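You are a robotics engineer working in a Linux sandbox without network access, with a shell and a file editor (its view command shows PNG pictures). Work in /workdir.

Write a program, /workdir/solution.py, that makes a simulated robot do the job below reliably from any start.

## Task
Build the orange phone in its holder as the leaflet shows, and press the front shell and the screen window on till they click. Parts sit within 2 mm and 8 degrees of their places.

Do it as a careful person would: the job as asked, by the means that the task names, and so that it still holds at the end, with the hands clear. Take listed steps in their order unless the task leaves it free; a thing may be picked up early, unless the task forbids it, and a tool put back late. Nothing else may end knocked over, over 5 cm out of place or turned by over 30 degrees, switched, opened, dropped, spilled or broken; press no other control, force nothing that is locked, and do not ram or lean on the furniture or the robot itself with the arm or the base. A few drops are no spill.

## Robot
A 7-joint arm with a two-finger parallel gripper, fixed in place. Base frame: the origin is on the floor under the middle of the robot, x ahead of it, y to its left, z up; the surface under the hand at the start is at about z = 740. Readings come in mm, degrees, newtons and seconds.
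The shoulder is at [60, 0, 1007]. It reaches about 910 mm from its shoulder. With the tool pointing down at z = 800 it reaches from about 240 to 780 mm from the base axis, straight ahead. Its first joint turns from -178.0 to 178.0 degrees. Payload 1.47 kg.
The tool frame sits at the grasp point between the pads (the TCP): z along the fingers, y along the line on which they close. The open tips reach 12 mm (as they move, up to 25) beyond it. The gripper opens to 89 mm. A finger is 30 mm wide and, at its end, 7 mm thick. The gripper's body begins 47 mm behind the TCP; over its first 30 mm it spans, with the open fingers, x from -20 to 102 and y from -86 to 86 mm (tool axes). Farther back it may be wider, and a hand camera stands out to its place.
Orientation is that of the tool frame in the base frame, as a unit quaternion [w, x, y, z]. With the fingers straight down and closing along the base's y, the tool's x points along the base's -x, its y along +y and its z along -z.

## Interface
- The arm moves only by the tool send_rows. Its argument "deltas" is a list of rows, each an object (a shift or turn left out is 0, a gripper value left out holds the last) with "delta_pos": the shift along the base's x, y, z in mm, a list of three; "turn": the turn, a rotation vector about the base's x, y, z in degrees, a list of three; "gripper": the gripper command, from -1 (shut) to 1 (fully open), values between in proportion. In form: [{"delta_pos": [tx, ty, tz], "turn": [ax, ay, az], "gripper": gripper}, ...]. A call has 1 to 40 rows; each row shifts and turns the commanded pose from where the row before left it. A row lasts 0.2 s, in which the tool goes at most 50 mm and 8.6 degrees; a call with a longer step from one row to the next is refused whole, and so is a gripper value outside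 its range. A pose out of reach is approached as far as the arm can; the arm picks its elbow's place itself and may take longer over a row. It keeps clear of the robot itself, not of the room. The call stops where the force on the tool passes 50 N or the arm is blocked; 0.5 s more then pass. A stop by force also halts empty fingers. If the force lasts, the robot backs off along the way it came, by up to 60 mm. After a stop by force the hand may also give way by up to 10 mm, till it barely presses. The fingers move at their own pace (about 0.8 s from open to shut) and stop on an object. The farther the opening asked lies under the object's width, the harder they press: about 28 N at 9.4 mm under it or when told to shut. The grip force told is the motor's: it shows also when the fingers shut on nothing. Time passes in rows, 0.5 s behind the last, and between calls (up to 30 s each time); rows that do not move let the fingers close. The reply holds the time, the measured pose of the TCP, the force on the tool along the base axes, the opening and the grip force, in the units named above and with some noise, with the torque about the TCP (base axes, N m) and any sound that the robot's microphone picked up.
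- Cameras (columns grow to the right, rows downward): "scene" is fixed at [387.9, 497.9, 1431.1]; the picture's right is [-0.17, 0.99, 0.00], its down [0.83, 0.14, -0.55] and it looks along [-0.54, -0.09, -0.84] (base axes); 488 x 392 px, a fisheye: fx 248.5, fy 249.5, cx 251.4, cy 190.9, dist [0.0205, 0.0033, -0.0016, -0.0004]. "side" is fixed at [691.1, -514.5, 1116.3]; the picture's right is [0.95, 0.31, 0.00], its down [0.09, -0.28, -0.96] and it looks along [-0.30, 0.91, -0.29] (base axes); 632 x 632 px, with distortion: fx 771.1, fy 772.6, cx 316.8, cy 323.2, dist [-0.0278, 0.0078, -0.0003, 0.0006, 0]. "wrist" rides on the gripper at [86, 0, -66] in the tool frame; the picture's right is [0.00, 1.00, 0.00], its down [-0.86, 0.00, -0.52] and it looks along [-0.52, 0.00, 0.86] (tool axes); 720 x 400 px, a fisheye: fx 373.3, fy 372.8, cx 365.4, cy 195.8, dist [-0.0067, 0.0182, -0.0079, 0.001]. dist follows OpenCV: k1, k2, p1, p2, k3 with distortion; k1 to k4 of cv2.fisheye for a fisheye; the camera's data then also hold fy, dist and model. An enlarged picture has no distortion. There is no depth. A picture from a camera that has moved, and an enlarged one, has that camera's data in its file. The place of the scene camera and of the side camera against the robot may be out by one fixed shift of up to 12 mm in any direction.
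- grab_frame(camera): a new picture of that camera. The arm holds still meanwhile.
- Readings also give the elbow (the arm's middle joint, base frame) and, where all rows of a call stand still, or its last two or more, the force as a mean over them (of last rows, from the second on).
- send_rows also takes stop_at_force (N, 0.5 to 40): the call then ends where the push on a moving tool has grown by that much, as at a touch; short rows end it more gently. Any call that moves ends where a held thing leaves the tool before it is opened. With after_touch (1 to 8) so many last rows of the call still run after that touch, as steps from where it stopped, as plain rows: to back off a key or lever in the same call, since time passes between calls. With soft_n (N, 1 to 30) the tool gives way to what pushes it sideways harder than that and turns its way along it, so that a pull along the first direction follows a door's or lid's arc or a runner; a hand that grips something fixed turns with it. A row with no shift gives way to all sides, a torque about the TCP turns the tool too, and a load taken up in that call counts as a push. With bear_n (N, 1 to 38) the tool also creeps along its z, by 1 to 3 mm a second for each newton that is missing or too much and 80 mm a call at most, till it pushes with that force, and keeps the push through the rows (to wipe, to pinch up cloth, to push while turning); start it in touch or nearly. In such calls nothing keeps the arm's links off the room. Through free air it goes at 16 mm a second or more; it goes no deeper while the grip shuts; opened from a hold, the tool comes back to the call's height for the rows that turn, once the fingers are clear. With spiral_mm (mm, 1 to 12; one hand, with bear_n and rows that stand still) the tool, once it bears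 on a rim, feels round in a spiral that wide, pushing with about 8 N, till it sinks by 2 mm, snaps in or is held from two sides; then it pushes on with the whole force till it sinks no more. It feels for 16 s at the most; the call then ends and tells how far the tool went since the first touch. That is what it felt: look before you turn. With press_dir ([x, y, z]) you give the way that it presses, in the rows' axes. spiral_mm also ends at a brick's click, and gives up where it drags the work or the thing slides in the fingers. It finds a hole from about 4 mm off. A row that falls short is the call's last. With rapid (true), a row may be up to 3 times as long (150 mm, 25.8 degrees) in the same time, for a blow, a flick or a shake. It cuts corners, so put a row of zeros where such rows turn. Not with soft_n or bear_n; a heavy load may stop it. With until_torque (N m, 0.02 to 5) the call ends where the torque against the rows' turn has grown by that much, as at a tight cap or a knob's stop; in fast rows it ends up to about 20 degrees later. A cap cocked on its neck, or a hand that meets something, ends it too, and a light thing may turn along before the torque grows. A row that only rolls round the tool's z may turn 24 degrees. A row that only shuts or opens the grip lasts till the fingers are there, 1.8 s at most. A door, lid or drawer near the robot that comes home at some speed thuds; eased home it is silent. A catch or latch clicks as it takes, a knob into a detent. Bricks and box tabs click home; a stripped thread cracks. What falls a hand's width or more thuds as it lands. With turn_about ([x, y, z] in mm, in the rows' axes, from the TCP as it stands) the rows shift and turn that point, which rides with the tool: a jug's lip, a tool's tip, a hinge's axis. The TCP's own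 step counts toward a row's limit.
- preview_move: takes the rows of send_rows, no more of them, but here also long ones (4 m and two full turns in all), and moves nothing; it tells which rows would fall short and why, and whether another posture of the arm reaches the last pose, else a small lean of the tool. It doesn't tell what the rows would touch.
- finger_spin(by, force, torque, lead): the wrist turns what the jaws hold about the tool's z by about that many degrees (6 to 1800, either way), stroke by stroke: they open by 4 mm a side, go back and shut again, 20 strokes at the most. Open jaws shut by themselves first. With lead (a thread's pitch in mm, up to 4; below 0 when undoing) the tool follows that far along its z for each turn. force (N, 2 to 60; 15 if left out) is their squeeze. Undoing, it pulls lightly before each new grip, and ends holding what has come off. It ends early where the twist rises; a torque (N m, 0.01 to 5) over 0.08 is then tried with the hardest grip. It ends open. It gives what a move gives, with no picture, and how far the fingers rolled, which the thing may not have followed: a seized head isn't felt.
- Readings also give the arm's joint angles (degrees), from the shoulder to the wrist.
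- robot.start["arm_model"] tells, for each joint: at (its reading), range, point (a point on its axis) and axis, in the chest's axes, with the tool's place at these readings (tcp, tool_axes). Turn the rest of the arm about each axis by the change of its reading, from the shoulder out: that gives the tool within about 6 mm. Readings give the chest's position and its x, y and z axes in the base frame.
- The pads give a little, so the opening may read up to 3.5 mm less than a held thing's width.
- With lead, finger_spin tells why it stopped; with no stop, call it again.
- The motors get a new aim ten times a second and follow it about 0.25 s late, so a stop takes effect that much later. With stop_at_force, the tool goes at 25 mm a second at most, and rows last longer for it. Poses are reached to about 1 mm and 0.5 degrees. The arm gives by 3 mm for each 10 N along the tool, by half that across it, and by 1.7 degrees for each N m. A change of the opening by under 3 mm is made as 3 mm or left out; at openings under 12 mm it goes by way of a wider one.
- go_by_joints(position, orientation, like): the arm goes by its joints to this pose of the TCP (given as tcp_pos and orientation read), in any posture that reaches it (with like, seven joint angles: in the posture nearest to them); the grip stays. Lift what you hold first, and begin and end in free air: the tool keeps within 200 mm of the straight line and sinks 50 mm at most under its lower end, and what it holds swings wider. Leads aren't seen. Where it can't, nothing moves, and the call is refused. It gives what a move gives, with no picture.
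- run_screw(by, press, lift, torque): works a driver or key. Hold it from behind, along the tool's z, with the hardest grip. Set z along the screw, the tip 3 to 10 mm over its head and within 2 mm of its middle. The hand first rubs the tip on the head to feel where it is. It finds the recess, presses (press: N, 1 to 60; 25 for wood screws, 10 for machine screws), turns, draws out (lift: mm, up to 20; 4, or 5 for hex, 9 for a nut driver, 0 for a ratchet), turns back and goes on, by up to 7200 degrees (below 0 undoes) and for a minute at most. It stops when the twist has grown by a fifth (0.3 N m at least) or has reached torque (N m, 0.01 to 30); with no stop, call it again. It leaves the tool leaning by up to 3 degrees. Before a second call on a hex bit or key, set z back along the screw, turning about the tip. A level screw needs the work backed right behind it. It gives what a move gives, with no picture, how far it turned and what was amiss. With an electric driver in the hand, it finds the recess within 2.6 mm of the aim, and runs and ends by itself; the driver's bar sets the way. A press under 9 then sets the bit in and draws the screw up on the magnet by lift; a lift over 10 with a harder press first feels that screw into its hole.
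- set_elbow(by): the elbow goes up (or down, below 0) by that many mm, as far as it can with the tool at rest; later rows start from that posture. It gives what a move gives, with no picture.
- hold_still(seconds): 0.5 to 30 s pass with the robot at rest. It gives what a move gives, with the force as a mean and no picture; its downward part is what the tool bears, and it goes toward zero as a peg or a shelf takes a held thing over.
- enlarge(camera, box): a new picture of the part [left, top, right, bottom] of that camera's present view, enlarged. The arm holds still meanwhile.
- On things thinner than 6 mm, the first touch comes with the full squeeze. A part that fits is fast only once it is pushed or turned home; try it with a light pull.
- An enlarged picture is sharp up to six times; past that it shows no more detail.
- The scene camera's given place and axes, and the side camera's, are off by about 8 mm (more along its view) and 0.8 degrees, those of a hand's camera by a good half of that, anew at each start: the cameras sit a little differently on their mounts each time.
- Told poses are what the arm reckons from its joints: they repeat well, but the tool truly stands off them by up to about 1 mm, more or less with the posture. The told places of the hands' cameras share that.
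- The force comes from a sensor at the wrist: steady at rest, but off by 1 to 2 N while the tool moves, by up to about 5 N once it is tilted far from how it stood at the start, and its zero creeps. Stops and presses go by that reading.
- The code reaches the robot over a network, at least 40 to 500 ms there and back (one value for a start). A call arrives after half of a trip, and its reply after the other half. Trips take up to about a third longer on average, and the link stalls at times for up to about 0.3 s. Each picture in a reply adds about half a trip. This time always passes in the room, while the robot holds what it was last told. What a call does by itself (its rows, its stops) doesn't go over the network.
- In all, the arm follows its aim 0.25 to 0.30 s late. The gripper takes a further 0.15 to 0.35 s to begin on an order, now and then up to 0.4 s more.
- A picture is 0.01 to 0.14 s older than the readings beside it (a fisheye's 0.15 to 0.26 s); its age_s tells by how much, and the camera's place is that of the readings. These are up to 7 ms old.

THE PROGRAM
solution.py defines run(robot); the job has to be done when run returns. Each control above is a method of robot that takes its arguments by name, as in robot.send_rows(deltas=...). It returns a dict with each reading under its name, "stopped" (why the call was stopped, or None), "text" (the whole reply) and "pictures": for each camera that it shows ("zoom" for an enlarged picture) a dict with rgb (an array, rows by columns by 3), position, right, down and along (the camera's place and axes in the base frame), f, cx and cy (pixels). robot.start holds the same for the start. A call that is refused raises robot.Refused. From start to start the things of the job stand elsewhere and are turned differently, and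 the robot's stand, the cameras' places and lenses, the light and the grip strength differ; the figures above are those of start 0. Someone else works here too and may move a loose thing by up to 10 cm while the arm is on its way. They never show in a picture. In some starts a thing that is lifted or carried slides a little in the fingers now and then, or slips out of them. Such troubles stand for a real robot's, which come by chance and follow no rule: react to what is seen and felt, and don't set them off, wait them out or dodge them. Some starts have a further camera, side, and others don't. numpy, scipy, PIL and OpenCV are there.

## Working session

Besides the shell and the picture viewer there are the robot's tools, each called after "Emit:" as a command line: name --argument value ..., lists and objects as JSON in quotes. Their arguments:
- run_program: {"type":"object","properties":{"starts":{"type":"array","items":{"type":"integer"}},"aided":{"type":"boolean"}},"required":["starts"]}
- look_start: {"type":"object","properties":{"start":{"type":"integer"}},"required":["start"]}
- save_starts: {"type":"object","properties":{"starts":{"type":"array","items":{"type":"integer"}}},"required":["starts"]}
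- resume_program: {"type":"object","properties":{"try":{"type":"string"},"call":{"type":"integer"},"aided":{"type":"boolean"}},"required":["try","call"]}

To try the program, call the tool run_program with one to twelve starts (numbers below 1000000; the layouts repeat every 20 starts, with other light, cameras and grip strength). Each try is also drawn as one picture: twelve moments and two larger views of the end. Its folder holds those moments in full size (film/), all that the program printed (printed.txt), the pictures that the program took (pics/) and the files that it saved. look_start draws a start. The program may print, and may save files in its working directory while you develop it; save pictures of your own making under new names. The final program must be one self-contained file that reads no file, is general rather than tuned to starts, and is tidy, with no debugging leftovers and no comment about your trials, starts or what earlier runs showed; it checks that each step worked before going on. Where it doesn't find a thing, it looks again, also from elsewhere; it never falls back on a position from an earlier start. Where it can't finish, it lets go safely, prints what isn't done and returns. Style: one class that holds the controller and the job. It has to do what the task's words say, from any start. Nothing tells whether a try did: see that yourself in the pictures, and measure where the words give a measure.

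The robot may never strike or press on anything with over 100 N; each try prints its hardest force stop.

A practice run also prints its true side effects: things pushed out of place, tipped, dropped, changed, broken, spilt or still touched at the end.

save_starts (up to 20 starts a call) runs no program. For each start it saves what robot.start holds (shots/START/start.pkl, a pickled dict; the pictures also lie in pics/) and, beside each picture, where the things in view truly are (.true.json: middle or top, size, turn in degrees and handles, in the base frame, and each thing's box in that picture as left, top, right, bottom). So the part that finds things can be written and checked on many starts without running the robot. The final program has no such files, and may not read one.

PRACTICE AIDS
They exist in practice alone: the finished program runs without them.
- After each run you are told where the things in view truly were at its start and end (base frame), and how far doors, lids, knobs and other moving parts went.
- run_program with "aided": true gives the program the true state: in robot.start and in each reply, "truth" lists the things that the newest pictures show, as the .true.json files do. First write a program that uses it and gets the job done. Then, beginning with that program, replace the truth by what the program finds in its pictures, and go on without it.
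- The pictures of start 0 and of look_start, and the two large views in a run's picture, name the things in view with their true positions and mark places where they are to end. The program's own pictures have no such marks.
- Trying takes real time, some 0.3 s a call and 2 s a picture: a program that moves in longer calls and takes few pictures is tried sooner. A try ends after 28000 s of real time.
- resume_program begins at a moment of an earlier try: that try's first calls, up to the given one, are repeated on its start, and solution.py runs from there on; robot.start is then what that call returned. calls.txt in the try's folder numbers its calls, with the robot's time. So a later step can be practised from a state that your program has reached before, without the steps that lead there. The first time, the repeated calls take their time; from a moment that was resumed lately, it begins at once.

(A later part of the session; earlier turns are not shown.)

```bash
cd /workdir; sed -n 1433,1719p solution.py
```

```text
                    yield self.resting(name, guess, eye), 3.5

    def bench(self, name):
        """Where a stray part is laid down: a large one where it lay at first, a small one where the housing lay."""
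        if name in self.homes and name != 'housing' and not is_small(name):
            return self.homes[name]
        place = pose(self.homes['housing'][:3, 3], turn_of(self.holder)) @ pose((0, -35 * is_small(name), 0))
        if name == 'shell' or 'shell' not in self.loose:
            return place
        # The fingers need room between the part and the shell.
        shell, room = self.corners('shell', inverse(place) @ self.loose['shell'])[:, 0], SIZES[name][0] / 2 + 22
        return place @ pose((min(0, shell.min() - room) if shell.mean() > 45 else shell.max() + room, 0, 0))

    def track_shell(self):
        """Looks whether the shell has been moved, and notes where it lies now."""
        views = self.survey([(inverse(self.holder) @ self.loose['shell'])[:2, 3]])
        for score, where in self.candidates('shell', views, any_turn('shell'))[:1]:
            if score > .85 and distance(where, self.loose['shell']) > 4:
                self.loose['shell'] = where

    def on_bench(self, name, where):
        return distance(where, self.bench(name)) < 25

    def map_round(self, name, where):
        """Charts the relief round a stray part."""
        ticks = np.arange(0, 440, CHART_GRAIN)
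        corner = where[:2, 3] - 220
        self.chart = corner, np.array([self.relief(name, np.add([(x, y, 0) for y in ticks], (*corner, 0))) for x in ticks])

    def charted(self, points):
        corner, heights = self.chart
        return heights[tuple(np.rint((points[:, :2] - corner) / CHART_GRAIN).astype(int).clip(0, len(heights) - 1).T)]

    def fingers_clear(self, tool, *openings):
        """How far the fingers would have to rise from this pose to be clear of what stands round a stray part."""
        fingers = apply(tool, np.concatenate([finger_points(opening) for opening in openings]))
        return max(0, (self.charted(fingers) + .3 - fingers[:, 2]).max())

    def free_grips(self, look, where, bite, rolls=False):
        """Ways to take a stray part by at least `bite` mm, as (tool pose against it, width, roll), best first."""
        across, along, top = SIZES[look]
        top = GRIPS[look[0]][3] if look[1] == 'top' else top
        low, options = min(.5, top - 3.5), []
        # The hand may stand more upright than a tilted part; it then bites by the part's lower edge.
        ways = product((20, 32, 45, 10), range(0, 360, 15), (0,) if is_small(look) else (0, -.36, .36),
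                       (0,) if where[2, 2] > .995 else (0, .5, .8))
        for lean, yaw, end, upright in [(ROLL_LEAN, 0, 0, 0), *ways] if rolls else ways:
            sine, cosine = abs(np.sin(np.radians(yaw))), abs(np.cos(np.radians(yaw)))
            width = across if is_round(look) else across * cosine + along * sine
            slant = width - (across if is_round(look) or cosine > sine else along)
            if width < 70 and slant < 8:
                pinch = where @ pose(turn=(0, 0, yaw)) @ pose((0, end * (along if cosine > sine else across), 0))
                cant = upright * np.arcsin(pinch[2, 0])
                tips = tip_at((0, 0, low - width / 2 * abs(np.sin(cant))), 0, lean, width)
                tool = pinch @ pose(turn=(0, np.degrees(cant), 0)) @ tips
                rise = self.fingers_clear(tool, width + 1, width + 8)
                if top - low - rise > bite:
                    cost = (2 * max(0, low + rise + FIRM_BITE - top) + .3 * max(1.5, rise) + min(abs(slant), 2)
                            + 3 * abs(end) + 5 * abs(cant) - 5 * (lean == ROLL_LEAN))
                    options.append((round(cost, 1), shifted(tool, (0, 0, rise)), width, lean))
        for _, tool, width, lean in sorted(options, key=lambda option: option[0]):
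            if self.reaches(tool, width + 8) and self.reaches(shifted(tool, (0, 0, 30)), width + 8):
                past_tipping = np.clip(1.2 * np.degrees(np.arctan2(along, top)), 65, 88)
                yield inverse(where) @ tool, width, past_tipping * (lean == ROLL_LEAN)

    def settled(self, look, where):
        """The pose in which a part comes to rest from this one, and how much of it has run into something."""
        under = underside(look, where)
        ground = self.charted(under)
        bumps = ground > under[:, 2] + 1.8
        plane = np.c_[np.ones(len(under)), under[:, :2] - where[:2, 3]]
        height, *slope = linprog((1, 0, 0), -plane, -np.where(bumps, TABLE, ground), bounds=[(0, None), (-.6, .6), (-.6, .6)]).x
        tilt = np.degrees(np.arctan((slope[1], -slope[0], 0))) * (not is_small(look))
        return pose((*where[:2, 3], height), tilt) @ pose(turn=(0, 0, yaw_of(where))), bumps.sum()

    def slides(self, look, where):
        """Ways along the ground to where a stray part can be taken, each a list of poses, best first."""
        corners = self.corners(look, inverse(self.holder) @ where)
        forward = corners[:, 1].max() + SIZES['holder'][1] / 2 + 5
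        if not is_small(look) and corners[:, 2].min() < TABLE + 3 - HOLDER_TOP and forward > 3:
            # Wedged between the holder and a mat, a large part has to go to the open table in front.
            yield [shifted(where, self.holder[:3, :2] @ shift)
                   for shift in ((0, 0), (0, -forward), (-corners[:, 0].mean() / 2, -forward))]
        start, leaning = self.settled(look, where if is_small(look) else shifted(where, (0, 0, 1.5)))
        rear = max(LEAFLET_FOOT - max(SIZES[look]) / 2 - 5, (inverse(self.holder) @ start)[1, 3] + 1)
        ways, seen = [((0, 0), [start])], {(0, 0)}
        for cell, way in islice(ways, 700):
            if len(way) > 2 and all(any(self.free_grips(look, place, FIRM_BITE)) for place in way[:-3:-1]):
                yield way
                continue
            for step in ((0, -1), (1, 0), (-1, 0), (0, 1)):
                beside = tuple(np.add(cell, step))
                if beside not in seen:
                    place, bumps = self.settled(look, shifted(way[-1], 4 * self.holder[:3, :2] @ step))
                    drop = (start if is_small(look) else way[-1])[2, 3] - place[2, 3]
                    if (bumps <= leaning and drop < 2.5 and place[2, 3] < start[2, 3] + 3
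                            and MATS_FRONT < (inverse(self.holder) @ place)[1, 3] < rear):
                        seen.add(beside)
                        ways.append((beside, [*way, place]))

    def drag(self, look, where, skip):
        """Slides a stray part under a fingertip to where it can be taken. Returns whether it found a way to."""
        top = (0, 0, SIZES[look][2])
        middle = pose(apply(where, top), (0, 0, yaw_of(self.holder)))
        tips = [middle @ tip_at((0, 0, 0), turn, lean, -2) for lean in (30, 45, 58, 15) for turn in TURNS]
        if (inverse(self.holder) @ middle)[1, 3] > LEAFLET_FOOT - 17:
            # At the leaflet's foot there is room only for the fingers' thin side, with the hand tilted toward the robot.
            tips = [middle @ pose((0, -near, 0), (cant, 0, 0)) @ tip_at((0, 5, 0), turn, 10, -2)
                    for near in (0, 1, 2) for cant in (27, 33) for turn in ALONG] + tips
        ways = list(islice(self.slides(look, where), 3))
        for way in ways[skip:] + ways[:skip]:
            shifts = [apply(place, top) - apply(way[0], top) for place in way]
            for tip in tips:
                tools = [shifted(tip, shift) for shift in shifts]
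                if (not any(self.fingers_clear(tool, -2) for tool in tools)
                        and all(self.reaches(tool, 0) for tool in (tip, tools[-1]))
                        and self.travel(shifted(tip, (0, 0, 9)), opening=0)):
                    if self.touch(17, fast=4):
                        start = self.aim
                        self.move(*[(shifted(start, shift), 2.1) for shift in shifts], settle=2,
                                  bear_n=4, press_dir=[0, 0, -1], stop_at_force=20)
                        self.aim, self.loose[look[0]] = self.tool(), way[-1]
                    self.release()
                    return True
        return False

    def handy(self, look, where):
        """Whether a part that lies about like this can be taken to its seat or, if it isn't top up, rolled over."""
        places = [where @ pose(turn=(0, 0, yaw)) for yaw in (-12, 12)]
        if look[1] == 'top':
            return all(self.grip(look[0], place) is not None for place in places)
        return all(self.reaches(place @ tip_at((0, 0, height), 0, ROLL_LEAN, 20), 28) for place in places for height in (0, 30))

    def laying(self, look, grip, roll, any_way):
        """The tool's pose for laying a stray part on the bench so that it is handy, or else in `any_way`, or None."""
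        tools = []
        for turn in TURNS:
            where = self.bench(look[0]) @ pose(turn=(0, 0, turn))
            tool = where @ pose((0, 0, 3), (-roll, 0, 0)) @ grip
            if self.reaches(tool) and self.reaches(shifted(tool, (0, 0, 30))):
                if self.handy(look, where):
                    return tool
                tools.append(tool)
        # With its elbow about half bent, the arm has the most room.
        return min(tools, key=lambda tool: abs(self.posture(tool)[3] - 115)) if tools and any_way else None

    def rescue(self, look, where, skip):
        """Takes a stray part to the bench, or rolls it over if it lies there already. Returns whether it found a way to.

        `skip` counts the tries that didn't get it away; sliding and gripping then take turns, each time in another way.
        """
        name, top = look[0], SIZES[look][2]
        self.loose[name] = where
        self.shaken |= distance(where, self.holder) < 100
        if name != 'shell' and 'shell' in self.loose:
            self.track_shell()
        self.note_way(where, self.bench(name))
        self.map_round(name, where)
        rolls = look[1] != 'top' and self.on_bench(name, where)
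        if rolls and is_round(look):
            places = (where @ pose(turn=(0, 0, turn)) for turn in TURNS)
            where = next((place for place in places if self.handy(look, place)), where)
        any_way = rolls or not self.on_bench(name, where)
        options = list(islice(((grip, width, goal) for grip, width, roll in islice(self.free_grips(look, where, .5, rolls), 20)
                               for goal in [self.laying(look, grip, roll, any_way)] if goal is not None), 5))
        drags = skip % 2 == 0 if skip else not any(self.free_grips(look, where, FIRM_BITE))
        if (drags or not options) and self.drag(look, where, skip // 2):
            return True
        for grip, width, goal in (options[skip // 2:] + options[:skip // 2])[:3]:
            approach = [shifted(where @ grip, (0, 0, height)) for height in (45, top + 8)]
            if not all(self.travel(tool, opening=max(width + 7, 14)) for tool in approach):
                continue
            self.touch(top + 10.5, fast=5)
            if self.fingertip_height() > self.corners(look, where)[:, 2].max() - .5:
                continue
            # The fingers grow a little longer as they close.
            lowest = self.tool()[2, 3] + .4 + max(0, finger_reach(width) - finger_reach(width + 7))
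            self.land(shifted(where @ grip, (0, 0, lowest - (where @ grip)[2, 3])))
            self.move(opening=max(0, width - 14))
            self.held, self.width = inverse(self.tool()) @ where, self.reply['opening'] + 1
            if max(1.5, width - 7) < self.reply['opening'] < width + 4:
                self.lift(self.clear_height() + 15 - where[2, 3])
                self.carry(shifted(goal, (0, 0, self.clear_height() + 12 - self.bench(name)[2, 3])))
                del self.loose[name]
                if self.holds():
                    self.set_down()
                    laid = self.tool() @ self.held
                    self.loose[name] = pose((*laid[:2, 3], self.bench(name)[2, 3]), (0, 0, yaw_of(laid)))
                self.let_go_of(name, True)
            self.release()
            break
        return bool(options)

    def sightings(self, name):
        """Sights of a stray part as (look, pose). Doubtful ones wait till all leads have been followed."""
        doubtful = []
        for score, look, where in filter(None, (self.examine(name, guess, span) for guess, span in self.leads(name))):
            if score > .68:
                yield look, where
            elif not self.taken(name, where):
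                doubtful.append((score, look, where))
        yield from (sight[1:] for sight in sorted(doubtful, key=lambda sight: -sight[0]))

    def recover(self, name):
        """Finds a part that isn't where it should be, and seats it or lays it out afresh. Returns whether it did."""
        checked, moves, stuck, last, sightings = False, 0, 0, None, self.sightings(name)
        for _ in range(10):
            sight = next(sightings, None)
            if sight is None:
                return False
            look, where = sight
            if look[1] == 'top':
                offset = inverse(self.seat(name)) @ where
                if not checked and abs(offset[:3, 3]).max() < 3.5 and abs(yaw_of(offset)) < 12:
                    checked, sightings = True, self.sightings(name)
                    if self.check(name):
                        return True
                    continue
                where = self.presented(name, where)
                if moves and self.on_bench(name, where) and self.grip(name, where) is not None:
                    self.loose[name] = pose((*where[:2, 3], self.bench(name)[2, 3]), (0, 0, yaw_of(where)))
                    return True
            near = 2 if self.on_bench(name, where) else 25
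            stuck = stuck + 1 if last is not None and last[0] == look and distance(where, last[1]) < near else 0
            if stuck < 6 and self.rescue(look, where, stuck):
                moves, last, sightings = moves + 1, sight, self.sightings(name)
        return False

    # The job

    def review(self, cover):
        """Looks over the parts that are about to be covered, and feels them after a mishap. Returns whether all sit."""
        if cover not in COVERED or not self.look_down(self.holder[:3, 3], 200):
            return True
        view = self.photo(self.corners('housing', self.place('housing')))
        for name in [name for name in self.fitted if STEPS[name][0] == COVERED[cover] and name not in PLAY]:
            where, found = self.see_seated(view, name)
            if (self.shaken or found < .4 or distance(where, self.seat(name)) > 1.6) and not self.check(name):
                del self.fitted[name]
                self.recover(name)
                return False
        self.shaken = False
        return True

    def assemble(self, name):
        """One try at bringing a part to its seat. Returns whether the part is seated or at hand for another try."""
        self.clicked = False
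        self.note_way(self.loose.get(name, self.holder), self.seat(name))
        sight, trouble = self.inspect(name), 'is not where it lay'
        if sight is not None:
            arrived = self.pick(name, *sight) and self.insert(name)
            if self.holds() and not arrived:
                self.set_down()
            if self.held is not None:
                self.let_go_of(name, not arrived)
            self.release(2 if name in WIDE else 4)
            if arrived and self.check(name):
                return True
            trouble = 'does not sit right' if arrived else 'did not reach its seat'
        print(f'The {name} {trouble}; looking for it.')
        return self.recover(name) or self.recover(name)

    def build(self):
        """Does the job and says what is left undone."""
        try:
            if self.find_holder() and (self.calibrate() or self.calibrate()) and self.take_stock():
                self.finish()
        except self.robot.Refused as refusal:
            print('The robot refused a call:', refusal)
        if self.holds():
            self.set_down()
            self.release()
        self.move((shifted(self.aim, (0, 0, 90)), 15), settle=3)
        if len(self.fitted) < len(STEPS):
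            print('Not fitted:', ', '.join(name for name in STEPS if name not in self.fitted))

    def finish(self):
        tries = dict.fromkeys(STEPS, 0)
        while len(self.fitted) < len(STEPS):
            name = next(name for name in STEPS if name not in self.fitted)
            tries[name] += 1
            if tries[name] > ATTEMPTS or self.review(name) and not self.assemble(name):
                break


def run(robot):
    PhoneBuilder(robot).build()
```

```bash
cd /workdir; sed -n 693,882p solution.py; sed -n 1138,1176p solution.py; sed -n 1230,1252p solution.py; sed -n 560,640p runs/069_start1447/calls.txt | tr '\n' ';'
```

```text
    """Finds the holder and the parts with the wrist camera, and fits the parts by sight and by feel."""

    def __init__(self, robot):
        self.robot = robot
        self.reply = robot.start
        self.aim = self.tool()
        self.lens = robot.start['pictures']['wrist']
        self.mount = inverse(self.aim) @ self.told_camera(self.lens)
        self.hand_eye = self.mount
        self.balance = np.ones(3, np.float32)
        self.opening = self.reply['opening']
        self.elbow_side = 1
        self.clicked = False
        self.shaken = False
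        self.gauges = []
        self.holder = None
        self.fitted = {}
        self.homes = {}
        self.loose = {}
        self.lost = {}
        self.overviews = []
        self.before = []
        self.chart = None
        self.held = None
        self.width = 0

    # Moving

    def tool(self):
        w, x, y, z = self.reply['orientation']
        return pose(self.reply['tcp_pos'], Rotation.from_quat([x, y, z, w]).as_rotvec(degrees=True))

    def force(self):
        return np.array(self.reply['contact_force'], float)

    def rows(self, start, goal, step):
        shift, turn = goal[:3, 3] - start[:3, 3], turn_of(goal @ inverse(start))
        count = int(max(1, np.ceil(np.linalg.norm(shift) / step), np.ceil(np.linalg.norm(turn) / 8)))
        return [{'delta_pos': (shift / count).tolist(), 'turn': (turn / count).tolist()}] * count

    def move(self, *legs, opening=None, settle=0, **options):
        """Goes through legs of (pose, mm a row). Returns whether it got to the end unstopped."""
        rows, goal = [], self.aim
        for target, step in legs:
            rows, goal = rows + self.rows(goal, target, step), target
        rows += [{}] * settle
        if opening is not None:
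            self.opening = opening
            rows = [{**row, 'gripper': float(np.clip(opening / 44.5 - 1, -1, 1))} for row in rows or [{}]]
        for first in range(0, len(rows), 40):
            self.reply = self.robot.send_rows(deltas=rows[first:first + 40], **options)
            for sound in re.findall('snap|click|pop', self.reply.get('heard', '')):
                self.clicked = sound != 'pop'
            if self.reply['stopped']:
                self.aim = self.tool()
                return False
        # The arm lands off its aim, partly by chance and partly for good; the aim takes over the lasting part.
        miss, load = inverse(goal) @ self.tool(), np.linalg.norm(self.force())
        astray = np.linalg.norm(miss[:3, 3]) > 4 + load
        share = 1 if astray else .4 if legs and load < 2.5 else 0
        self.aim = goal @ pose(share * miss[:3, 3], share * turn_of(miss))
        return not astray

    def kinematics(self, joints):
        """The tool's pose at these joint angles, the joints' axes and places, and the Jacobian."""
        model, chest = self.robot.start['arm_model'], self.robot.start['chest position']
        link, axes, points = pose(chest), [], []
        for axis, point, turn in zip(np.array(model['axis']), np.array(model['point']), joints - model['at']):
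            axes.append(link[:3, :3] @ axis)
            points.append(apply(link, point))
            link = link @ pose(point, axis * turn)
            link[:3, 3] -= link[:3, :3] @ point
        tool = link @ np.r_[np.c_[np.transpose(model['tool_axes']), model['tcp']], [[0, 0, 0, 1]]]
        return tool, np.array(axes), points, np.r_[np.cross(axes, tool[:3, 3] - points).T / 300, np.transpose(axes)]

    def posture(self, goal, swivel=40):
        """Joint angles for a pose, or None. The elbow is swung to one side, away from the arm's singular postures."""
        swivel, bearing = swivel * self.elbow_side, bearing_of(goal)
        joints = (np.array([bearing, 45, 0, 120, 0, 40, bearing - yaw_of(goal)])
                  + np.sign(swivel) * np.array([55, 0, -60, 0, 70, 0, -55]))
        limits = np.array(self.robot.start['arm_model']['range'])
        for _ in range(40):
            tool, axes, points, jacobian = self.kinematics(joints)
            miss = np.r_[(goal[:3, 3] - tool[:3, 3]) / 300, np.radians(turn_of(goal @ inverse(tool))),
                         -.3 * (np.sin(np.radians(swivel)) + axes[3, 2])]
            if np.linalg.norm(miss) < 2e-3:
                joints[6] = (joints[6] + 180) % 360 - 180
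                free = (joints > limits[:, 0] + JOINT_MARGINS).all() and (joints < limits[:, 1] - JOINT_MARGINS).all()
                at_mast = points[2][0] < -50 and points[2][1] > 0
                return joints if free and not at_mast and np.linalg.norm(jacobian, -2) > .12 else None
            slope = np.r_[jacobian, [np.r_[.3 * np.cross(axes[:3], axes[3])[:, 2], np.zeros(4)]]]
            step = np.degrees(np.linalg.solve(slope.T @ slope + 1e-3 * np.eye(7), slope.T @ miss))
            joints = joints + step / max(1, abs(step).max() / 15)
        return None

    def clear(self, tool, opening=89):
        """Whether the hand is clear of what stands round the work."""
        tips = [(x, side * (opening / 2 + 7), finger_reach(opening)) for x in (-15, 15) for side in (-1, 1)]
        hand = HAND if opening else [(x, np.clip(y, -55, 55), z) for x, y, z in HAND]
        for points, margin in ((hand, 13), (tips, min(4, opening))):
            x, y, height = (apply(inverse(self.holder) @ tool, points) + (0, 0, HOLDER_TOP - TABLE)).T
            if ((y > LEAFLET_FOOT - margin + LEAFLET_SLOPE * height) | (x < MATS_END) & (height < CLUTTER_HEIGHT)).any():
                return False
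        return True

    def reaches(self, tool, opening=89):
        return self.clear(tool, opening) and self.posture(tool) is not None

    def swing(self, goal):
        """Goes to a pose in free air by the joints, into the planned posture."""
        x, y, z, w = Rotation.from_matrix(goal[:3, :3]).as_quat()
        for swivel in (40, 25, 10, -25):
            joints = self.posture(goal, swivel)
            if joints is None:
                continue
            sweep = (self.kinematics(between)[0] for between in np.linspace(self.reply['joint angles'], joints, 14)[1:])
            if self.holder is not None and not all(map(self.clear, sweep)):
                continue
            try:
                self.reply = self.robot.go_by_joints(position=goal[:3, 3].tolist(), orientation=[w, x, y, z],
                                                     like=joints.tolist())
            except self.robot.Refused:
                continue
            self.aim = self.tool() if self.reply['stopped'] else goal
            return not self.reply['stopped']
        return False

    def unwind(self):
        """Rises and sets the elbow right, if it has wandered. Returns whether it had."""
        planned = self.posture(self.aim)
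        wandered = 0 if planned is None else abs(planned - self.reply['joint angles']).max()
        if wandered > 22:
            self.move((raised(self.aim, TABLE + 90 + wandered), 35))
            if not self.swing(self.aim):
                self.swing(lookout(bearing_of(self.holder)))
        return wandered > 22

    def route(self, start, goal, step):
        """Legs from one pose to another, with the hand turning the way that its last joint allows."""
        ends = [self.posture(start), self.posture(goal)]
        roll = 0 if any(joints is None for joints in ends) else ends[0][6] - ends[1][6]
        if abs(roll) < 140:
            return [(start, step), (goal, step)]
        halfway = pose((start[:3, 3] + goal[:3, 3]) / 2, (0, 0, roll / 2)) @ shifted(start, -start[:3, 3])
        return [(start, step), (halfway, step), (goal, step)]

    def travel(self, goal, opening=None):
        """Takes the hand over the work to a pose. Returns whether it got there."""
        def go():
            return self.move(*self.route(raised(self.aim, TABLE + 62), raised(goal, TABLE + 62), 40), (goal, 12),
                             opening=opening, settle=7)

        if self.aim[2, 3] < TABLE + 55:
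            self.move((raised(self.aim, TABLE + 62), 12))
        self.unwind()
        if not go():
            self.move((raised(self.aim, TABLE + 200), 25))
            return self.swing(raised(goal, TABLE + 200)) and go()
        singular = np.linalg.norm(self.kinematics(np.array(self.reply['joint angles']))[3], -2) < .08
        return go() if singular and goal[2, 3] < TABLE + 90 and self.unwind() else True

    def carry(self, goal):
        """Takes a part gently to a pose in free air, by a way over the work if the arm can't go straight."""
        return self.move(*self.route(self.aim, goal, 12), settle=5) or self.holds() and self.travel(goal)

    def land(self, goal):
        """Comes down slowly to a pose, again while the arm lands off it. Too low does less harm than too high."""
        for attempt in range(9):
            if not self.move((shifted(goal, (0, 0, 2)), 3), (goal, .5), settle=1):
                return False
            miss = self.tool()[:3, 3] - goal[:3, 3]
            if -.22 - .1 * attempt < miss[2] < .22 + .02 * attempt and np.linalg.norm(miss[:2]) < .66 + .12 * attempt:
                break
        return True

    def touch(self, depth, fast=0):
        """Feels straight down by up to `depth`, the first `fast` mm quickly. Returns whether it met something."""
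        start = self.aim
        if self.move((shifted(start, (0, 0, -fast)), 1.2), (shifted(start, (0, 0, -depth)), .5), stop_at_force=3):
            return False
        self.aim = shifted(start, (0, 0, self.tool()[2, 3] - start[2, 3]))
        return True

    def fingertip_height(self):
        reach = finger_reach(self.reply['opening'] if self.reply['opening'] > 1 else -2)
        return apply(self.tool(), [(x, 0, reach) for x in (-15, 15)])[:, 2].min()

    # Seeing

    @staticmethod
        return next((turned for turned in poses if self.grip(name, turned) is not None), where)

    def holds(self):
        return self.held is not None and -2.5 < self.reply['opening'] - self.width < 1.5

    def clear_height(self):
        """A height at which a part passes over everything on the mats and in the holder."""
        tops = [self.place(name)[2, 3] + max(block[5] for block in blocks_of(name)) for name in self.fitted]
        return max([POST_TOP + 9, *tops]) + 5

    def lift(self, height):
        self.move((shifted(self.aim, (0, 0, 3)), 1.5), (shifted(self.aim, (0, 0, max(5, height))), 6), settle=4)

    def pick(self, name, where, view):
        """Feels for the ground beside the part, which tells its height, then takes it. Returns whether it holds it."""
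        grip, (_, _, low, _, width) = self.grip(name, where), GRIPS[name]
        if grip is None:
            return False
        self.move((shifted(where @ grip, (0, 0, 16)), 8), opening=max(width + 10, 18), settle=3)
        self.move((shifted(where @ grip, (0, 0, 12 if name in UNPROPPED else 9)), 4))
        touched, ground = self.touch(low + 22, fast=8), self.fingertip_height()
        gap = where[2, 3] - ground
        if touched and where[2, 2] > .999 and -2.5 < gap < 10:
            lower = gap - (POST_TOP - MAT_TOP) * (gap > 3.5)
            where, _ = fit(view, name, shifted(where, (0, 0, -lower)), freedom(name, 3, 0, 3), view['fingers'], 2)
        goal = where @ grip
        blocked = ground + .3 - where[2, 3] - low
        if touched and blocked > 1.5 + 2 * (low < 0):
            return False
        self.land(shifted(goal, (0, 0, max(0, blocked) * touched)))
        self.move(opening=max(0, width - 10))
        # The closing fingers centre the part and square it up.
        off = inverse(self.tool()) @ goal
        self.held, self.width = pose(off[:3, 3] * (1, 0, 1), turn_of(off) * (0, 1, 0)) @ inverse(grip), width
        if self.holds():
            self.lift(self.clear_height() - where[2, 3])
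        return self.holds()

    def insert(self, name):
        return True

    def set_down(self):
        """Lowers what the hand holds till two touches agree that it rests on something."""
        for _ in range(4):
            height = self.fingertip_height() - TABLE
            self.touch(height + 6, fast=max(0, height - 22))
            if self.fingertip_height() - TABLE > height - 1.5:
                break

    def release(self, room=4):
        """Opens the fingers a little if they hold something, and rises."""
        if self.holds():
            sprung = self.tool()[2, 3] - self.aim[2, 3]
            if sprung > .8:
                self.move((shifted(self.aim, (0, 0, sprung - .4)), 1))
        if self.held is not None and self.reply['opening'] > 1:
            self.move(opening=max(self.reply['opening'] + 1.5 + room, 13))
        self.held = None
        self.move((shifted(self.aim, (0, 0, 4)), 2), (shifted(self.aim, (0, 0, 18)), 7))

    def press(self):
        """Pushes down harder and harder, giving way sideways, till just past the click or to a limit of force."""
560 1291.9 s send_rows;561 1293.3 s send_rows;562 1295.8 s go_by_joints;563 1299.2 s send_rows;564 1306.2 s send_rows;565 1308.5 s send_rows;566 1310.6 s send_rows;567 1312.6 s send_rows;568 1314.0 s send_rows;569 1317.4 s send_rows;570 1325.0 s send_rows;571 1333.8 s send_rows;572 1336.6 s send_rows;573 1338.6 s send_rows;574 1340.3 s send_rows;575 1342.0 s send_rows;576 1343.0 s send_rows;577 1345.0 s send_rows;578 1350.5 s go_by_joints;579 1356.9 s send_rows;580 1357.2 s enlarge;581 1369.7 s send_rows;582 1370.0 s enlarge;583 1373.5 s send_rows;584 1373.8 s enlarge;585 1379.1 s send_rows;586 1379.4 s enlarge;587 1389.3 s send_rows;588 1392.3 s send_rows;589 1399.1 s send_rows;590 1401.3 s send_rows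;591 1403.3 s send_rows;592 1404.8 s send_rows;593 1408.2 s send_rows;594 1414.8 s send_rows;595 1423.7 s send_rows;596 1427.7 s send_rows;597 1429.6 s send_rows;598 1431.0 s send_rows;599 1432.6 s send_rows;600 1433.6 s send_rows;601 1434.8 s send_rows;602 1436.4 s go_by_joints;603 1441.2 s send_rows;604 1441.4 s enlarge;605 1453.7 s send_rows;606 1456.1 s go_by_joints;607 1459.3 s send_rows;608 1459.6 s enlarge;609 1463.2 s send_rows;610 1463.5 s enlarge;611 1468.9 s send_rows;612 1469.2 s enlarge;613 1478.9 s send_rows;614 1480.3 s send_rows;615 1482.7 s go_by_joints;616 1486.1 s send_rows;617 1493.2 s send_rows;618 1495.4 s send_rows;619 1497.4 s send_rows;620 1499.4 s send_rows;621 1501.0 s send_rows;622 1504.4 s send_rows;623 1512.0 s send_rows;624 1520.9 s send_rows;625 1523.2 s send_rows;626 1525.2 s send_rows;627 1526.6 s send_rows;628 1528.2 s send_rows;629 1529.2 s send_rows;630 1531.4 s send_rows;631 1536.7 s go_by_joints;632 1543.1 s send_rows;633 1543.4 s enlarge;634 1556.6 s send_rows;635 1556.9 s enlarge;636 1560.4 s send_rows;637 1560.7 s enlarge;638 1566.1 s send_rows;639 1566.4 s enlarge;640 1576.5 s send_rows;
```

```bash
cd /workdir/src; cat mk.sh; cat z_dev.py; cat z_resume.py; ls
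```

```text
#!/bin/bash
cd /workdir/src; { cat a_head.py b_core.py c_job.py z_dev.py; echo "$1"; } > ../solution.py; python -m py_compile ../solution.py


import pickle,os,sys,time,re
np.set_printoptions(precision=2,suppress=True,linewidth=200)
_fit=fit; _n=[0]; _B=[None]; _Q=[0]
def V(a): return '['+' '.join('%.2f'%x for x in a)+']'
def HP(M): R=inverse(_B[0].holder)@M; return V(R[:3,3])+V(turn_of(R))
def fit(view,name,guess,slack,solids=(),span=0.,yaws=(0,)):
    M,f=_fit(view,name,guess,slack,solids,span,yaws)
    if _Q[0]: return M,f
    _n[0]+=1; D=inverse(guess)@M; H=_B[0].holder; R=M if H is None else inverse(H)@M
    print('   fit#%d %s f=%.2f d=%s %s at %s %s'%(_n[0],name if isinstance(name,str) else '/'.join(name),f,V(D[:3,3]),V(turn_of(D)),V(R[:3,3]),V(turn_of(R))))
    if 'id' not in view:
        view['id']=_n[0]; cv2.imwrite('img%04d.jpg'%_n[0],view['image'].astype(np.uint8)[:,:,::-1],[1,97])
    pickle.dump(dict(view={k:v for k,v in view.items() if k!='image'},name=name,guess=guess,slack=slack,solids=solids,span=span,yaws=yaws,M=M,f=f),open('fit%04d.pkl'%_n[0],'wb'))
    return M,f
_arr=arrivals
def arrivals(before,after,name,known):
    r=_arr(before,after,name,known); b=_B[0]; print('   arrivals#%d'%b.robot.n,[V(apply(inverse(b.holder),p)[:2]) for p in r[:5]])
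    pickle.dump([before,after],open('survey_%d.pkl'%b.robot.n,'wb')); return r
_rec=recognise
def recognise(*a):
    r=_rec(*a); print('   recognise %.2f %s %s'%(r[0],r[1][1],HP(r[2]))); return r
NM={'phone cell':'cell','vibrator motor':'motor','rear camera':'camera','torch diode':'left diode','aerial strip':'aerial','mouthpiece capsule':'mouthpiece','main board':'board','phone screen':'screen','call key strip':'call keys','rear housing':'housing'}
class Spy:
    def __init__(s,r): s.r=r; s.Refused=r.Refused; s.start=r.start; s.n=0
    def __getattr__(s,k):
        def f(**kw):
            try: r=getattr(s.r,k)(**kw)
            except s.r.Refused as e: print('   REFUSED',k,e); raise
            s.n+=1
            if r.get('truth') is not None and _B[0].cur:
                b=_B[0]; T=r['truth']; T=T['things'] if isinstance(T,dict) else T
                T=sorted(T,key=lambda t:np.linalg.norm(np.subtract(t['centre'],b.reply['tcp_pos'])))
                for t in T:
                    if NM.get(t['name'],t['name'])==b.cur.replace('right diode','left diode') and k=='enlarge':
                        print('   TRUE',V(apply(inverse(b.holder),t['centre'])),'yaw %.0f'%((t['yaw']-yaw_of(b.holder)+180)%360-180),'tilt',t.get('tilt'),t['foot_top_z']); break
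            if 'tcp_pos' in r and k!='enlarge':
                known={'stopped','text','clock','tcp_pos','orientation','contact_force','torque','opening','grip_force','joint angles','elbow','pictures','chest position','chest axes','truth','stops so far'}
                ex={a:str(b)[:90] for a,b in r.items() if a not in known and not a.startswith(('mean','joints allow','stopped in row'))}
                st=re.sub(r'stopped in row (\d+): the force on the tool changed by as much.*',r'T\1',r['stopped'] or '')[:330]
                print('      %d %s t=%.1f p=%s F=%s o=%s %s %s %s'%(s.n,k[:4],r['clock'],r['tcp_pos'],r['contact_force'],r['opening'],np.round(r['joint angles']).astype(int).tolist() if k!='send_rows' or len(kw['deltas'])>9 and 'stop_at_force' not in kw else '',st,ex or ''))
            return r
        return f
def toss(b,name):
    g=b.rng; a=apply(inverse(b.holder),(b.tool()@b.held)[:3,3]); t=g.uniform(0,1); t=1 if g.uniform()<.15 else t
    if name=='board' and GAP: t=g.uniform(.62,.9)
    p=a*(1-t)+apply(inverse(b.holder),b.seat(name)[:3,3])*t+(*g.uniform(-1,1,2)*(25 if is_small(name) else 12),0); p[1]=np.clip(p[1],-140,85 if is_small(name) else 45); p[2]=0
    groove=GROOVE and len(b.tosses)%2==1
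    if groove: p=np.array([g.uniform(-60,230),g.uniform(123,130),0])
    for i in range(30):
        lean=g.choice([-30,-20,0,25,55]) if is_small(name) else np.degrees(np.arcsin(abs(b.held[0,2])))+g.uniform(-8,8)
        T=attitude(yaw_of(b.holder)+g.uniform(-15,15),lean:=g.uniform(35,55)) if groove else attitude(yaw_of(b.aim)-90+g.uniform(-1,1)*(50 if is_small(name) else 12),lean); T=shifted(T,apply(b.holder,p)-(T@b.held)[:3,3]); T[2,3]+=b.clear_height()-750+max(4,30*np.sin(np.radians(-lean)))
        if b.reaches(T): break
    print('TOSS',name,V(p),lean); del b.loose[name]
    b.move((shifted(b.aim,(0,0,15)),8),*b.route(shifted(b.aim,(0,0,15)),T,12),settle=2); b.move(opening=b.width+8); b.summary.append('groove' if groove else 'toss'); return False
def wrap(b,k):
    o=getattr(b,k)
    def f(*a,**kw):
        if k=='rub' and b.held is None: print('   RUB',V(a[0]))
        if k in('assemble','pick','inspect','insert','check','recover'): print('%s %s'%(k.upper(),a[0]))
        if k=='release': print('RELEASE',b.cur)
        if k=='rescue': print('RESCUE',a[0],HP(a[1]),a[2]); b.n_res+=1
        if k=='examine': print('EXAMINE',HP(a[1]),a[2])
        if k=='review' and a[0] in COVERED: print('REVIEW')
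        if k=='assemble':
            if b.cur!=a[0]: b.n_ins=b.n_pick=b.n_res=0; b.t0=time.time()
            b.cur=a[0]
        if k in('assemble','check','recover'): save(b)
        if k=='candidates': _Q[0]=1
        if k=='pick': b.n_pick+=1
        if k in('check','recover'): b.cur=a[0]
        if k=='insert' and a[0] in b.tosses: b.tosses.remove(a[0]); return toss(b,a[0])
        r=o(*a,**kw)
        if k=='free_grips' and a[2]<1: r=list(islice(r,5))
        _Q[0]=0
        if k=='rub' and b.held is not None: D=inverse(b.seat(b.cur))@b.tool()@b.held; print('   touch Wiggle part-seat %s %s'%(V(D[:3,3]),V(turn_of(D))))
        if k=='touch':
            extra='tip %.2f'%(b.fingertip_height()-b.holder[2,3])
            if b.held is not None:
                D=inverse(b.seat(b.cur))@b.tool()@b.held; extra='part-seat %s %s'%(V(D[:3,3]),V(turn_of(D))); b.n_ins+=1
            elif b.cur: extra+=' proud %.2f'%(b.fingertip_height()-apply(b.seat(b.cur),FEEL_AT.get(b.cur,(0,0,SIZES[b.cur][2])))[2]-np.median(b.gauges or [0])*(b.cur in FELT_FLAT))
            print('   touch',r,extra)
        elif k=='candidates': print('   cand',a[0],[('%.2f'%s,V((inverse(b.holder)@w)[:2,3]),round(yaw_of(inverse(b.holder)@w))) for s,w in r[:3]])
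        elif k=='inspect': print('   inspect',None if r is None else HP(r[0]))
        elif k=='examine': print('   examine',None if r is None else (r[1][1],HP(r[2])))
        elif k=='drag': print('   drag',r,HP(b.loose[a[0][0]])); b.summary+=['drag']*r
        elif k=='free_grips' and a[2]<1: print('   grips',[(round(yaw_of(g)-90),round(np.degrees(np.arccos(-g[2,2]))),round(_),'%.1f'%apply(g,(-15,0,finger_reach(w)))[2]) for g,w,_ in r[:6]])
        elif k=='pick':
            x=''
            if b.held is not None: x='low %.2f lean %.0f dz 0'%(apply(inverse(b.held),[(x,0,finger_reach(b.reply['opening'])) for x in(-15,15)])[:,2].min(),np.degrees(np.arcsin(b.held[0,2]))*1)
            print('   pick',r,x)
        elif k=='assemble':
            ok=a[0] in b.fitted
            print('=> %s %s off %s picks %d touches %d t=%.0f real %.0f'%(a[0],ok,V(b.fitted[a[0]][:2,3]) if ok else '',b.n_pick,b.n_ins,b.reply['clock'],time.time()-b.t0))
            if ok or not r: b.summary.append('%s%s:%d/%d%s'%('' if r else 'FAIL ',a[0][:7],b.n_pick,b.n_ins,'R%d'%b.n_res if b.n_res else ''))
        elif k=='calibrate': X=inverse(b.mount)@b.hand_eye; print('CAL',r,X[:3,3],turn_of(X),b.holder[:3,3])
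        elif k=='take_stock': pickle.dump(b.overviews,open('survey_0.pkl','wb')); print('STOCK',len(b.homes),len(b.overviews))
        elif k in('insert','find_holder','check','press','recover'): print('  ',k,r)
        if k=='swing' and not r: print('   NOSWING',b.reply['joint angles']); b.summary.append('noswing')
        if k=='insert' and not r: b.summary.append('LOST')
        if k=='assemble' and not r and GOON and a[0] not in('housing','board','shell'): b.fitted[a[0]]=np.eye(4); return True
        return r
    setattr(b,k,f)
GOON=True; TOSS=None; GAP=False; GROOVE=False
def save(b):
    d={k:v for k,v in b.__dict__.items() if k!='robot' and not callable(v) and k not in('overviews','reply','lens','before')}
    d['reply']={k:v for k,v in b.reply.items() if k!='pictures'}
    pickle.dump(d,open('state_%d.pkl'%b.robot.n,'wb')); print('   state',b.robot.n)
def run(robot):
    spy=Spy(robot)
    b=_B[0]=PhoneBuilder(spy); b.cur=None; b.summary=[]; b.rng=np.random.default_rng(int(robot.start['pictures']['wrist']['rgb'].sum()))
    b.tosses=list(TOSS(b.rng)) if TOSS else []
    for k in('assemble','pick','inspect','press','insert','release','check','touch','calibrate','find_holder','candidates','rub','recover','examine','rescue','review','free_grips','take_stock','drag','swing'): wrap(b,k)
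    so=sys.stdout; sys.stdout=open('log.txt','w',buffering=1)
    try: b.build()
    except Exception:
        import traceback; traceback.print_exc(file=sys.stdout); b.summary.append('CRASH '+traceback.format_exc()[-300:])
    finally:
        sys.stdout=so; print(' '.join(s for s in b.summary if not s.endswith((':1/1',':1/2'))),'| fitted',len(b.fitted))
def only(b):
    need=set(b.tosses)|{'housing'}|set(EXTRA)
    if need&{'earpiece','screen','number pad','call keys','shell','window'}: need.add('board')
    if 'window' in need: need.add('shell')
    for name in STEPS:
        for i in range(5):
            if name in need and name not in b.fitted and not b.assemble(name): return
EXTRA=[]
def short(): PhoneBuilder.finish=only
SMALL=[n for n in HOUSING_POCKETS if n!='cell']
BIG=['cell','board','screen','number pad','call keys','earpiece','shell','window','housing']
def resume(RUN,CALL,CUR):
    import glob,json
    def pic(p):
        d=json.load(open(p[:-4]+'.json')); d['rgb']=cv2.imread(p)[:,:,::-1].copy(); return d
    zs=sorted(glob.glob(RUN+'/pics/*_zoom.png'),key=lambda p:int(os.path.basename(p).split('_')[0]))
    calls=[int(l.split()[0]) for l in open(RUN+'/calls.txt') if 'enlarge' in l]
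    Z=dict(zip(calls,zs)); w=pic(RUN+'/pics/000_wrist.png')
    init=PhoneBuilder.__init__
    def ini(b,robot):
        print(robot.start['opening'],robot.start['stopped'],robot.start['tcp_pos']); r=robot.r.grab_frame(camera='wrist')
        robot.start['pictures']=r['pictures']
        if 'arm_model' not in robot.start: robot.start['arm_model']=pickle.load(open('/workdir/shots/0/start.pkl','rb'))['arm_model']
        init(b,robot)
    PhoneBuilder.__init__=ini
    def build(b):
        real=b.reply; b.reply={**real,'opening':89}
        view=b.view_of(w,450); _,guess=spot(view,'holder',range(-180,0,5),HOLDER_TOP)[0]; where,f=fit_holder(view,guess,5)
        b.holder=pose((*where[:2,3],HOLDER_TOP),(0,0,yaw_of(where)+180*(where[:2,1]@where[:2,3]<0)))
        b.elbow_side=-1 if bearing_of(b.holder)>0 else 1
        sights,touches=[],[]
        for i,p in enumerate(zs[:7]):
            b.reply['opening']=89 if i<5 else 0
            view=b.view_of(pic(p)); where,f=fit_holder(view,b.holder,24 if i==0 else 12 if i<5 else 3)
            sights.append((view['tool'],inverse(view['camera'])@where))
            if i>=5: touches.append(sights[-1][1])
            b.solve_hand_eye(sights,touches)
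        print('CAL',(inverse(b.mount)@b.hand_eye)[:3,3],b.holder[:3,3])
        b.reply['opening']=89
        def wide(p,fitted):
            v=b.view_of(pic(p)); v={**v,'image':v['image'].astype(np.uint8),'fitted':set(fitted)}
            c=v['image'][::4,::4].reshape(-1,3); m=c[is_mat(c)]
            if len(m)>1000: v['balance']=b.balance=(MAT/np.median(m,axis=0)).astype(np.float32)
            return v
        ov=[wide(p,()) for p in zs[7:11]]; sv=b.survey; b.survey=lambda places: ov if places is LOOKOUTS else []
        b.take_stock(); b.survey=sv
        for n in STEPS:
            if n==CUR: break
            b.fitted[n]=np.eye(4); b.loose.pop(n)
        b.loose.pop(CUR); b.before=[wide(Z[CALL],b.fitted)]; b.cur=CUR; b.n_ins=b.n_pick=b.n_res=0; b.t0=time.time()
        b.reply=real; b.width=GRIPS[CUR][4]; b.held=inverse(b.grip(CUR,b.homes[CUR]))
        b.let_go_of(CUR,True); b.release()
        for n,d,t in MOVES:
            g=b.grip(n,b.seat(n)); w_=GRIPS[n][4]; b.travel(shifted(b.seat(n)@g,(0,0,10)),opening=w_+6); b.land(shifted(b.seat(n)@g,(0,0,.1)))
            b.move(opening=max(0,w_-10)); G=b.seat(n)@pose(d,(0,0,t))@g
            b.move((shifted(b.aim,(0,0,4)),2),(shifted(G,(0,0,3.5)),2),settle=2); b.move(opening=w_+6); b.move((shifted(b.aim,(0,0,20)),5))
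        STEPS.pop("window"); STEPS.pop("shell"); b.loose.pop("shell"); b.loose.pop("window")
        if b.recover(CUR) or b.recover(CUR):
            for i in range(4):
                b.finish()
                if b.review("shell"): break
        b.move((shifted(b.aim,(0,0,90)),15),settle=3)
    PhoneBuilder.build=build
a_head.024
a_head.025
a_head.027
a_head.028
a_head.030
a_head.032
a_head.036
a_head.042
a_head.045
a_head.059
a_head.068
a_head.py
b_core.024
b_core.025
b_core.027
b_core.028
b_core.030
b_core.032
b_core.036
b_core.042
b_core.045
b_core.059
b_core.068
b_core.py
c_job.024
c_job.025
c_job.027
c_job.028
c_job.030
c_job.032
c_job.036
c_job.042
c_job.045
c_job.059
c_job.068
c_job.py
e1.py
e10.py
e2.py
e3.py
e4.py
e5.py
e6.py
e7.py
e8.py
e9.py
ed.py
final_041.py
final_042.py
final_045.py
final_059.py
final_068.py
holders.pkl
mk.sh
mkf.sh
t_all.py
t_bench.py
t_body.py
t_drag.py
t_ends.py
t_grip.py
t_grip2.py
t_groove.py
t_hand.py
t_hand2.py
t_holder.py
t_ik.py
t_kn.py
t_lay.py
t_lay2.py
t_look.py
t_near.py
t_plan.py
t_rel.py
t_sing.py
t_spot.py
t_sv.py
t_sw.py
t_sweep.py
t_track.py
t_turned.py
truth.pkl
z_collect.py
z_dev.025
z_dev.028
z_dev.030
z_dev.032
z_dev.036
z_dev.py
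z_near.py
z_obl.py
z_rel.py
z_resume.py
z_rim.py
z_shove.py
z_touch.py
z_turn.py
```

```bash
cd /workdir; cmp solution.py src/final_068.py && echo same; sed -n 620,692p solution.py; sed -n 1331,1433p solution.py
```

```text
same
        for yaw in range(-40, 41, 4):
            where = guess @ pose(turn=(0, 0, yaw)) @ pose(turn=(*tilt, 0))
            inside, outside = (sample(soft, project(view, apply(where, points + side * normals)) + offsets)
                               for side in (-grain, grain))
            score = np.tanh(contrast(inside - outside, outline[:, 6:9]) / 15).mean(1)
            matches.append((score.max(), shifted(where, shifts[score.argmax()])))
            if not share:
                score -= np.hypot(*shifts.T[:2]) / grain / 60
                plain.append((score.max(), shifted(where, shifts[score.argmax()])))
    return [where for found, count in ((plain, 2), (matches, 6))
            for _, where in sorted(found, key=lambda match: -match[0])[:count]]


def fit_askew(view, look, guess, solids):
    """Fits a long part that may lie turned, and tilted against something."""
    def refined(where):
        for _ in range(3):
            where, found = fit(view, look, where, freedom(look, 5, 5, 5, 8), solids, 2.5, (-2, 0, 2))
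        return where, found

    best = max(map(refined, askew(view, look, guess)), key=lambda item: item[1])
    for rise, pitch, roll in [*np.diag([6, 6, 8]), *np.diag([-6, -6, -8]), (6, 6, 0), (6, -6, 0), (-6, 6, 0), (-6, -6, 0)]:
        if .35 < best[1] < .85:
            best = max(best, refined(shifted(best[0], (0, 0, rise)) @ pose(turn=(pitch, roll, 0))), key=lambda item: item[1])
    return best


def keypad_end(view, where):
    """How clearly the bars round the shell's keypad show in the shell's own colour, with the shell at this pose."""
    sides, bars = (apply(where, [(x, y, 9.9) for x in (-25, 25) for y in ys])
                   for ys in ([*range(-17, -8), *range(56, 62)], range(-62, -26)))
    own, colours = (np.log(sample(view['image'], project(view, points)[None])[0] + 25.) for points in (sides, bars))
    seen = in_picture(view, project(view, bars), 2) & ~hidden(bars, view['camera'][:3, 3], view['fingers'])
    return np.maximum(.2 - np.linalg.norm(colours - np.median(own, axis=0), axis=1), -.2) @ seen


def right_way_round(view, name, where):
    """Turns a pose end for end if need be, for the two parts whose outlines hardly tell their ends apart."""
    if name == 'shell':
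        return max(where, where @ pose((0, 48, 0), (0, 0, 180)), key=lambda way: keypad_end(view, way))
    if name == 'call keys':
        # The lettering is green on the left and red on the right.
        lettering = [[(side * x, y, 7.4) for x in np.linspace(10, 18, 25) for y in (-1, 0, 1)] for side in (-1, 1)]
        left, right = sample(view['image'], project(view, apply(where, lettering))).mean(1) @ (1, -1, 0)
        return where @ pose(turn=(0, 0, 180 * (left > right)))
    return where


def recognise(view, name, guess, solids, span):
    """Tries all the looks of a stray part near a guessed pose. Returns the best as (score, look, pose)."""
    if not is_small(name):
        where, found = fit_askew(view, (name, 'top'), guess, solids)
        turned = right_way_round(view, name, where)
        if distance(where, turned) > 1:
            where, found = fit_askew(view, (name, 'top'), turned, solids)
        return found, (name, 'top'), where
    fits = []
    for look in LOOKS[name]:
        width, length, _ = SIZES[look]
        widest = 180 if look == ('ringer', 'side') else 45 if width == length else 90
        yaws = [0] if is_round(look) else np.arange(-widest, widest, min(7.5, 120 / max(width, length)))
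        where, found = fit(view, look, guess, freedom(look, 5, 1, 90), solids, span, yaws)
        if look[1] == 'top' and width >= 20 and found < .8:
            tilted, found_tilted = fit_askew(view, look, guess, solids)
            if found_tilted > max(.6, found + .1):
                where, found = tilted, found_tilted
        marked = (look[1] == 'top') * np.clip(4 * found - 1.5, 0, 1)
        fits.append(((found + stands_out(view, look, where)) / 2 + .3 * marked, look, where))
    score, look, where = max(fits, key=lambda item: item[0])
    return score, look, right_way_round(view, name, where) if look[1] == 'top' else where


class PhoneBuilder:
    def note_way(self, start, end):
        """Takes a picture of the stretch that a part is about to be carried over, to find it by if it falls."""
        self.before = self.survey([apply(inverse(self.holder), (start[:3, 3] + end[:3, 3]) / 2)[:2]])

    def let_go_of(self, name, mishap):
        """Notes where a part has left the fingers. A mishap near the holder may have upset the parts in it."""
        where = self.tool() @ self.held
        self.lost[name] = pose(where[:3, 3], (0, 0, yaw_of(where)))
        self.shaken |= mishap and distance(where, self.holder) < 100

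    def relief(self, name, points):
        """The height of whatever, apart from the part itself, stands under these points."""
        heights = np.full(len(points), TABLE)
        levels = [np.c_[points[:, :2], np.full(len(points), level)] for level in (TABLE, MAT_TOP)]
        for view in self.overviews + self.before:
            pixels = project(view, levels)
            heights[(in_picture(view, pixels, 0) & is_mat(sample(view['image'], pixels))).all(0)] = MAT_TOP
        solids = self.built(name) + [(where, blocks_of(other)) for other, where in self.loose.items() if other != name]
        for other, home in self.homes.items():
            width, length, _ = SIZES[other]
            solids.append((home, [(0, 0, width + 8, length + 8, 0, MAT_TOP - home[2, 3]), (0, 0, .8 * width, .8 * length, 0, 0)]))
        for where, blocks in solids:
            local = apply(inverse(where), points)[:, :2]
            for x, y, width, length, _, top in blocks:
                under = (abs(local - (x, y)) < (width / 2 + .3, length / 2 + .3)).all(1)
                heights[under] = np.maximum(heights[under], where[2, 3] + top)
        return heights

    def resting(self, name, where, eye):
        """Slides a pose along the line of sight from an eye to where the part would rest on what is there."""
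        top = apply(where, (0, 0, SIZES[name][2]))
        for height in np.arange(HOLDER_TOP + 22, TABLE - 1, -1):
            point = ground_point(eye, top - eye, height + SIZES[name][2])
            if height <= self.relief(name, point[None])[0]:
                break
        return shifted(where, point - top)

    def examine(self, name, guess, span):
        """Looks at a stray part from above and from beside that. Returns a score, its look and its pose, or None."""
        if not self.may_be(name, guess) or not self.look_down(guess[:3, 3], 170 if is_small(name) else 200):
            return None
        view = self.photo(self.corners(name, guess), 45)
        score, look, where = recognise(view, name, guess, view['fingers'], span)
        if score < .45 or not self.may_be(name, where):
            return None
        top, found = (0, 0, FACES[look][0]['height']), 0
        eyes, points = [view['camera'][:3, 3]], [apply(where, top)]
        tools = [shifted(self.aim, side * self.aim[:3, 1]) for side in (45, -45)]
        if any(self.travel(tool) for tool in tools if self.reaches(tool)):
            view = self.photo(self.corners(name, where), 45)
            other, found = fit(view, look, where, freedom(look, 5, 0, 2), view['fingers'], 3)
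            if found > .5:
                where = shifted(where, crossing([*eyes, view['camera'][:3, 3]], [*points, apply(other, top)]) - points[0])
            if not is_small(name) and score < .85:
                # Glare may have hidden an edge in the first picture.
                second = recognise(view, name, guess, view['fingers'], span)
                if second[0] > score + .1:
                    score, look, where = second
        if not is_small(name) and score < .56:
            return None
        on_post = any(distance(where, home) < 4 for home in self.homes.values())
        if on_post and look[1] != 'top' and (min(score, found) < .6 or apply(where, top)[2] < POST_TOP + 1.5):
            return None
        under = underside(look, where)
        if name == 'window' and (under[:, 2] < self.relief(name, under) - 3).mean() > .2:
            return None
        gap = where[2, 3] - self.relief(name, where[None, :3, 3])[0]
        if (abs(gap) < 9 if is_small(name) else -4.5 < gap < 2.5) and where[2, 2] > .996:
            where = pose(where[:3, 3] - (0, 0, gap), (0, 0, yaw_of(where)))
        return score, look, where

    def taken(self, name, where):
        """Whether another part is known to lie at this place."""
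        others = {**self.loose, **{other: self.place(other) for other in self.fitted if other not in PLAY}}
        return any((2 * abs(inverse(place) @ where)[:2, 3] < SIZES[other][:2]).all()
                   for other, place in others.items() if other != name)

    def leads(self, name):
        """Guesses at where a stray part is, each with its uncertainty, likeliest first."""
        spans, home = (8, 18) if is_small(name) else (8,), self.homes.get(name, self.holder)
        if name in self.loose:
            yield from product([self.loose[name]], spans)
        yield from self.traces(name, self.before)
        if name in self.lost:
            above = self.lost[name][:3, 3] + (0, 0, 100)
            yield from product([self.resting(name, self.lost[name], above)], spans)
        yield from self.traces(name, sorted(self.overviews, key=lambda view: distance(view['camera'], home)))

    def traces(self, name, views):
        """Takes these pictures anew, and gives leads where something like the part has turned up in them."""
        for before in views:
            if not self.travel(before['tool'], opening=89):
                continue
            view = self.wide_photo()
            eye, height = view['camera'][:3, 3], SIZES[name][2]
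            known = [self.corners(other, place) for other in view['fitted'] - before['fitted']
                     for place in (self.homes.get(other, self.place(other)), self.place(other))]
            changes = [pose(point - (0, 0, height), (0, 0, yaw_of(self.holder))) for point in arrivals(before, view, name, known)]
            for guess in [guess for guess in changes if self.may_be(name, guess)][:4 if is_small(name) else 2]:
                yield self.resting(name, guess, eye), 3.5
            for score, guess in self.candidates(name, [view], any_turn(name))[:2]:
                if score > .8 and not self.taken(name, guess) or score > .6 and not is_small(name):
                    yield self.resting(name, guess, eye), 3.5
```

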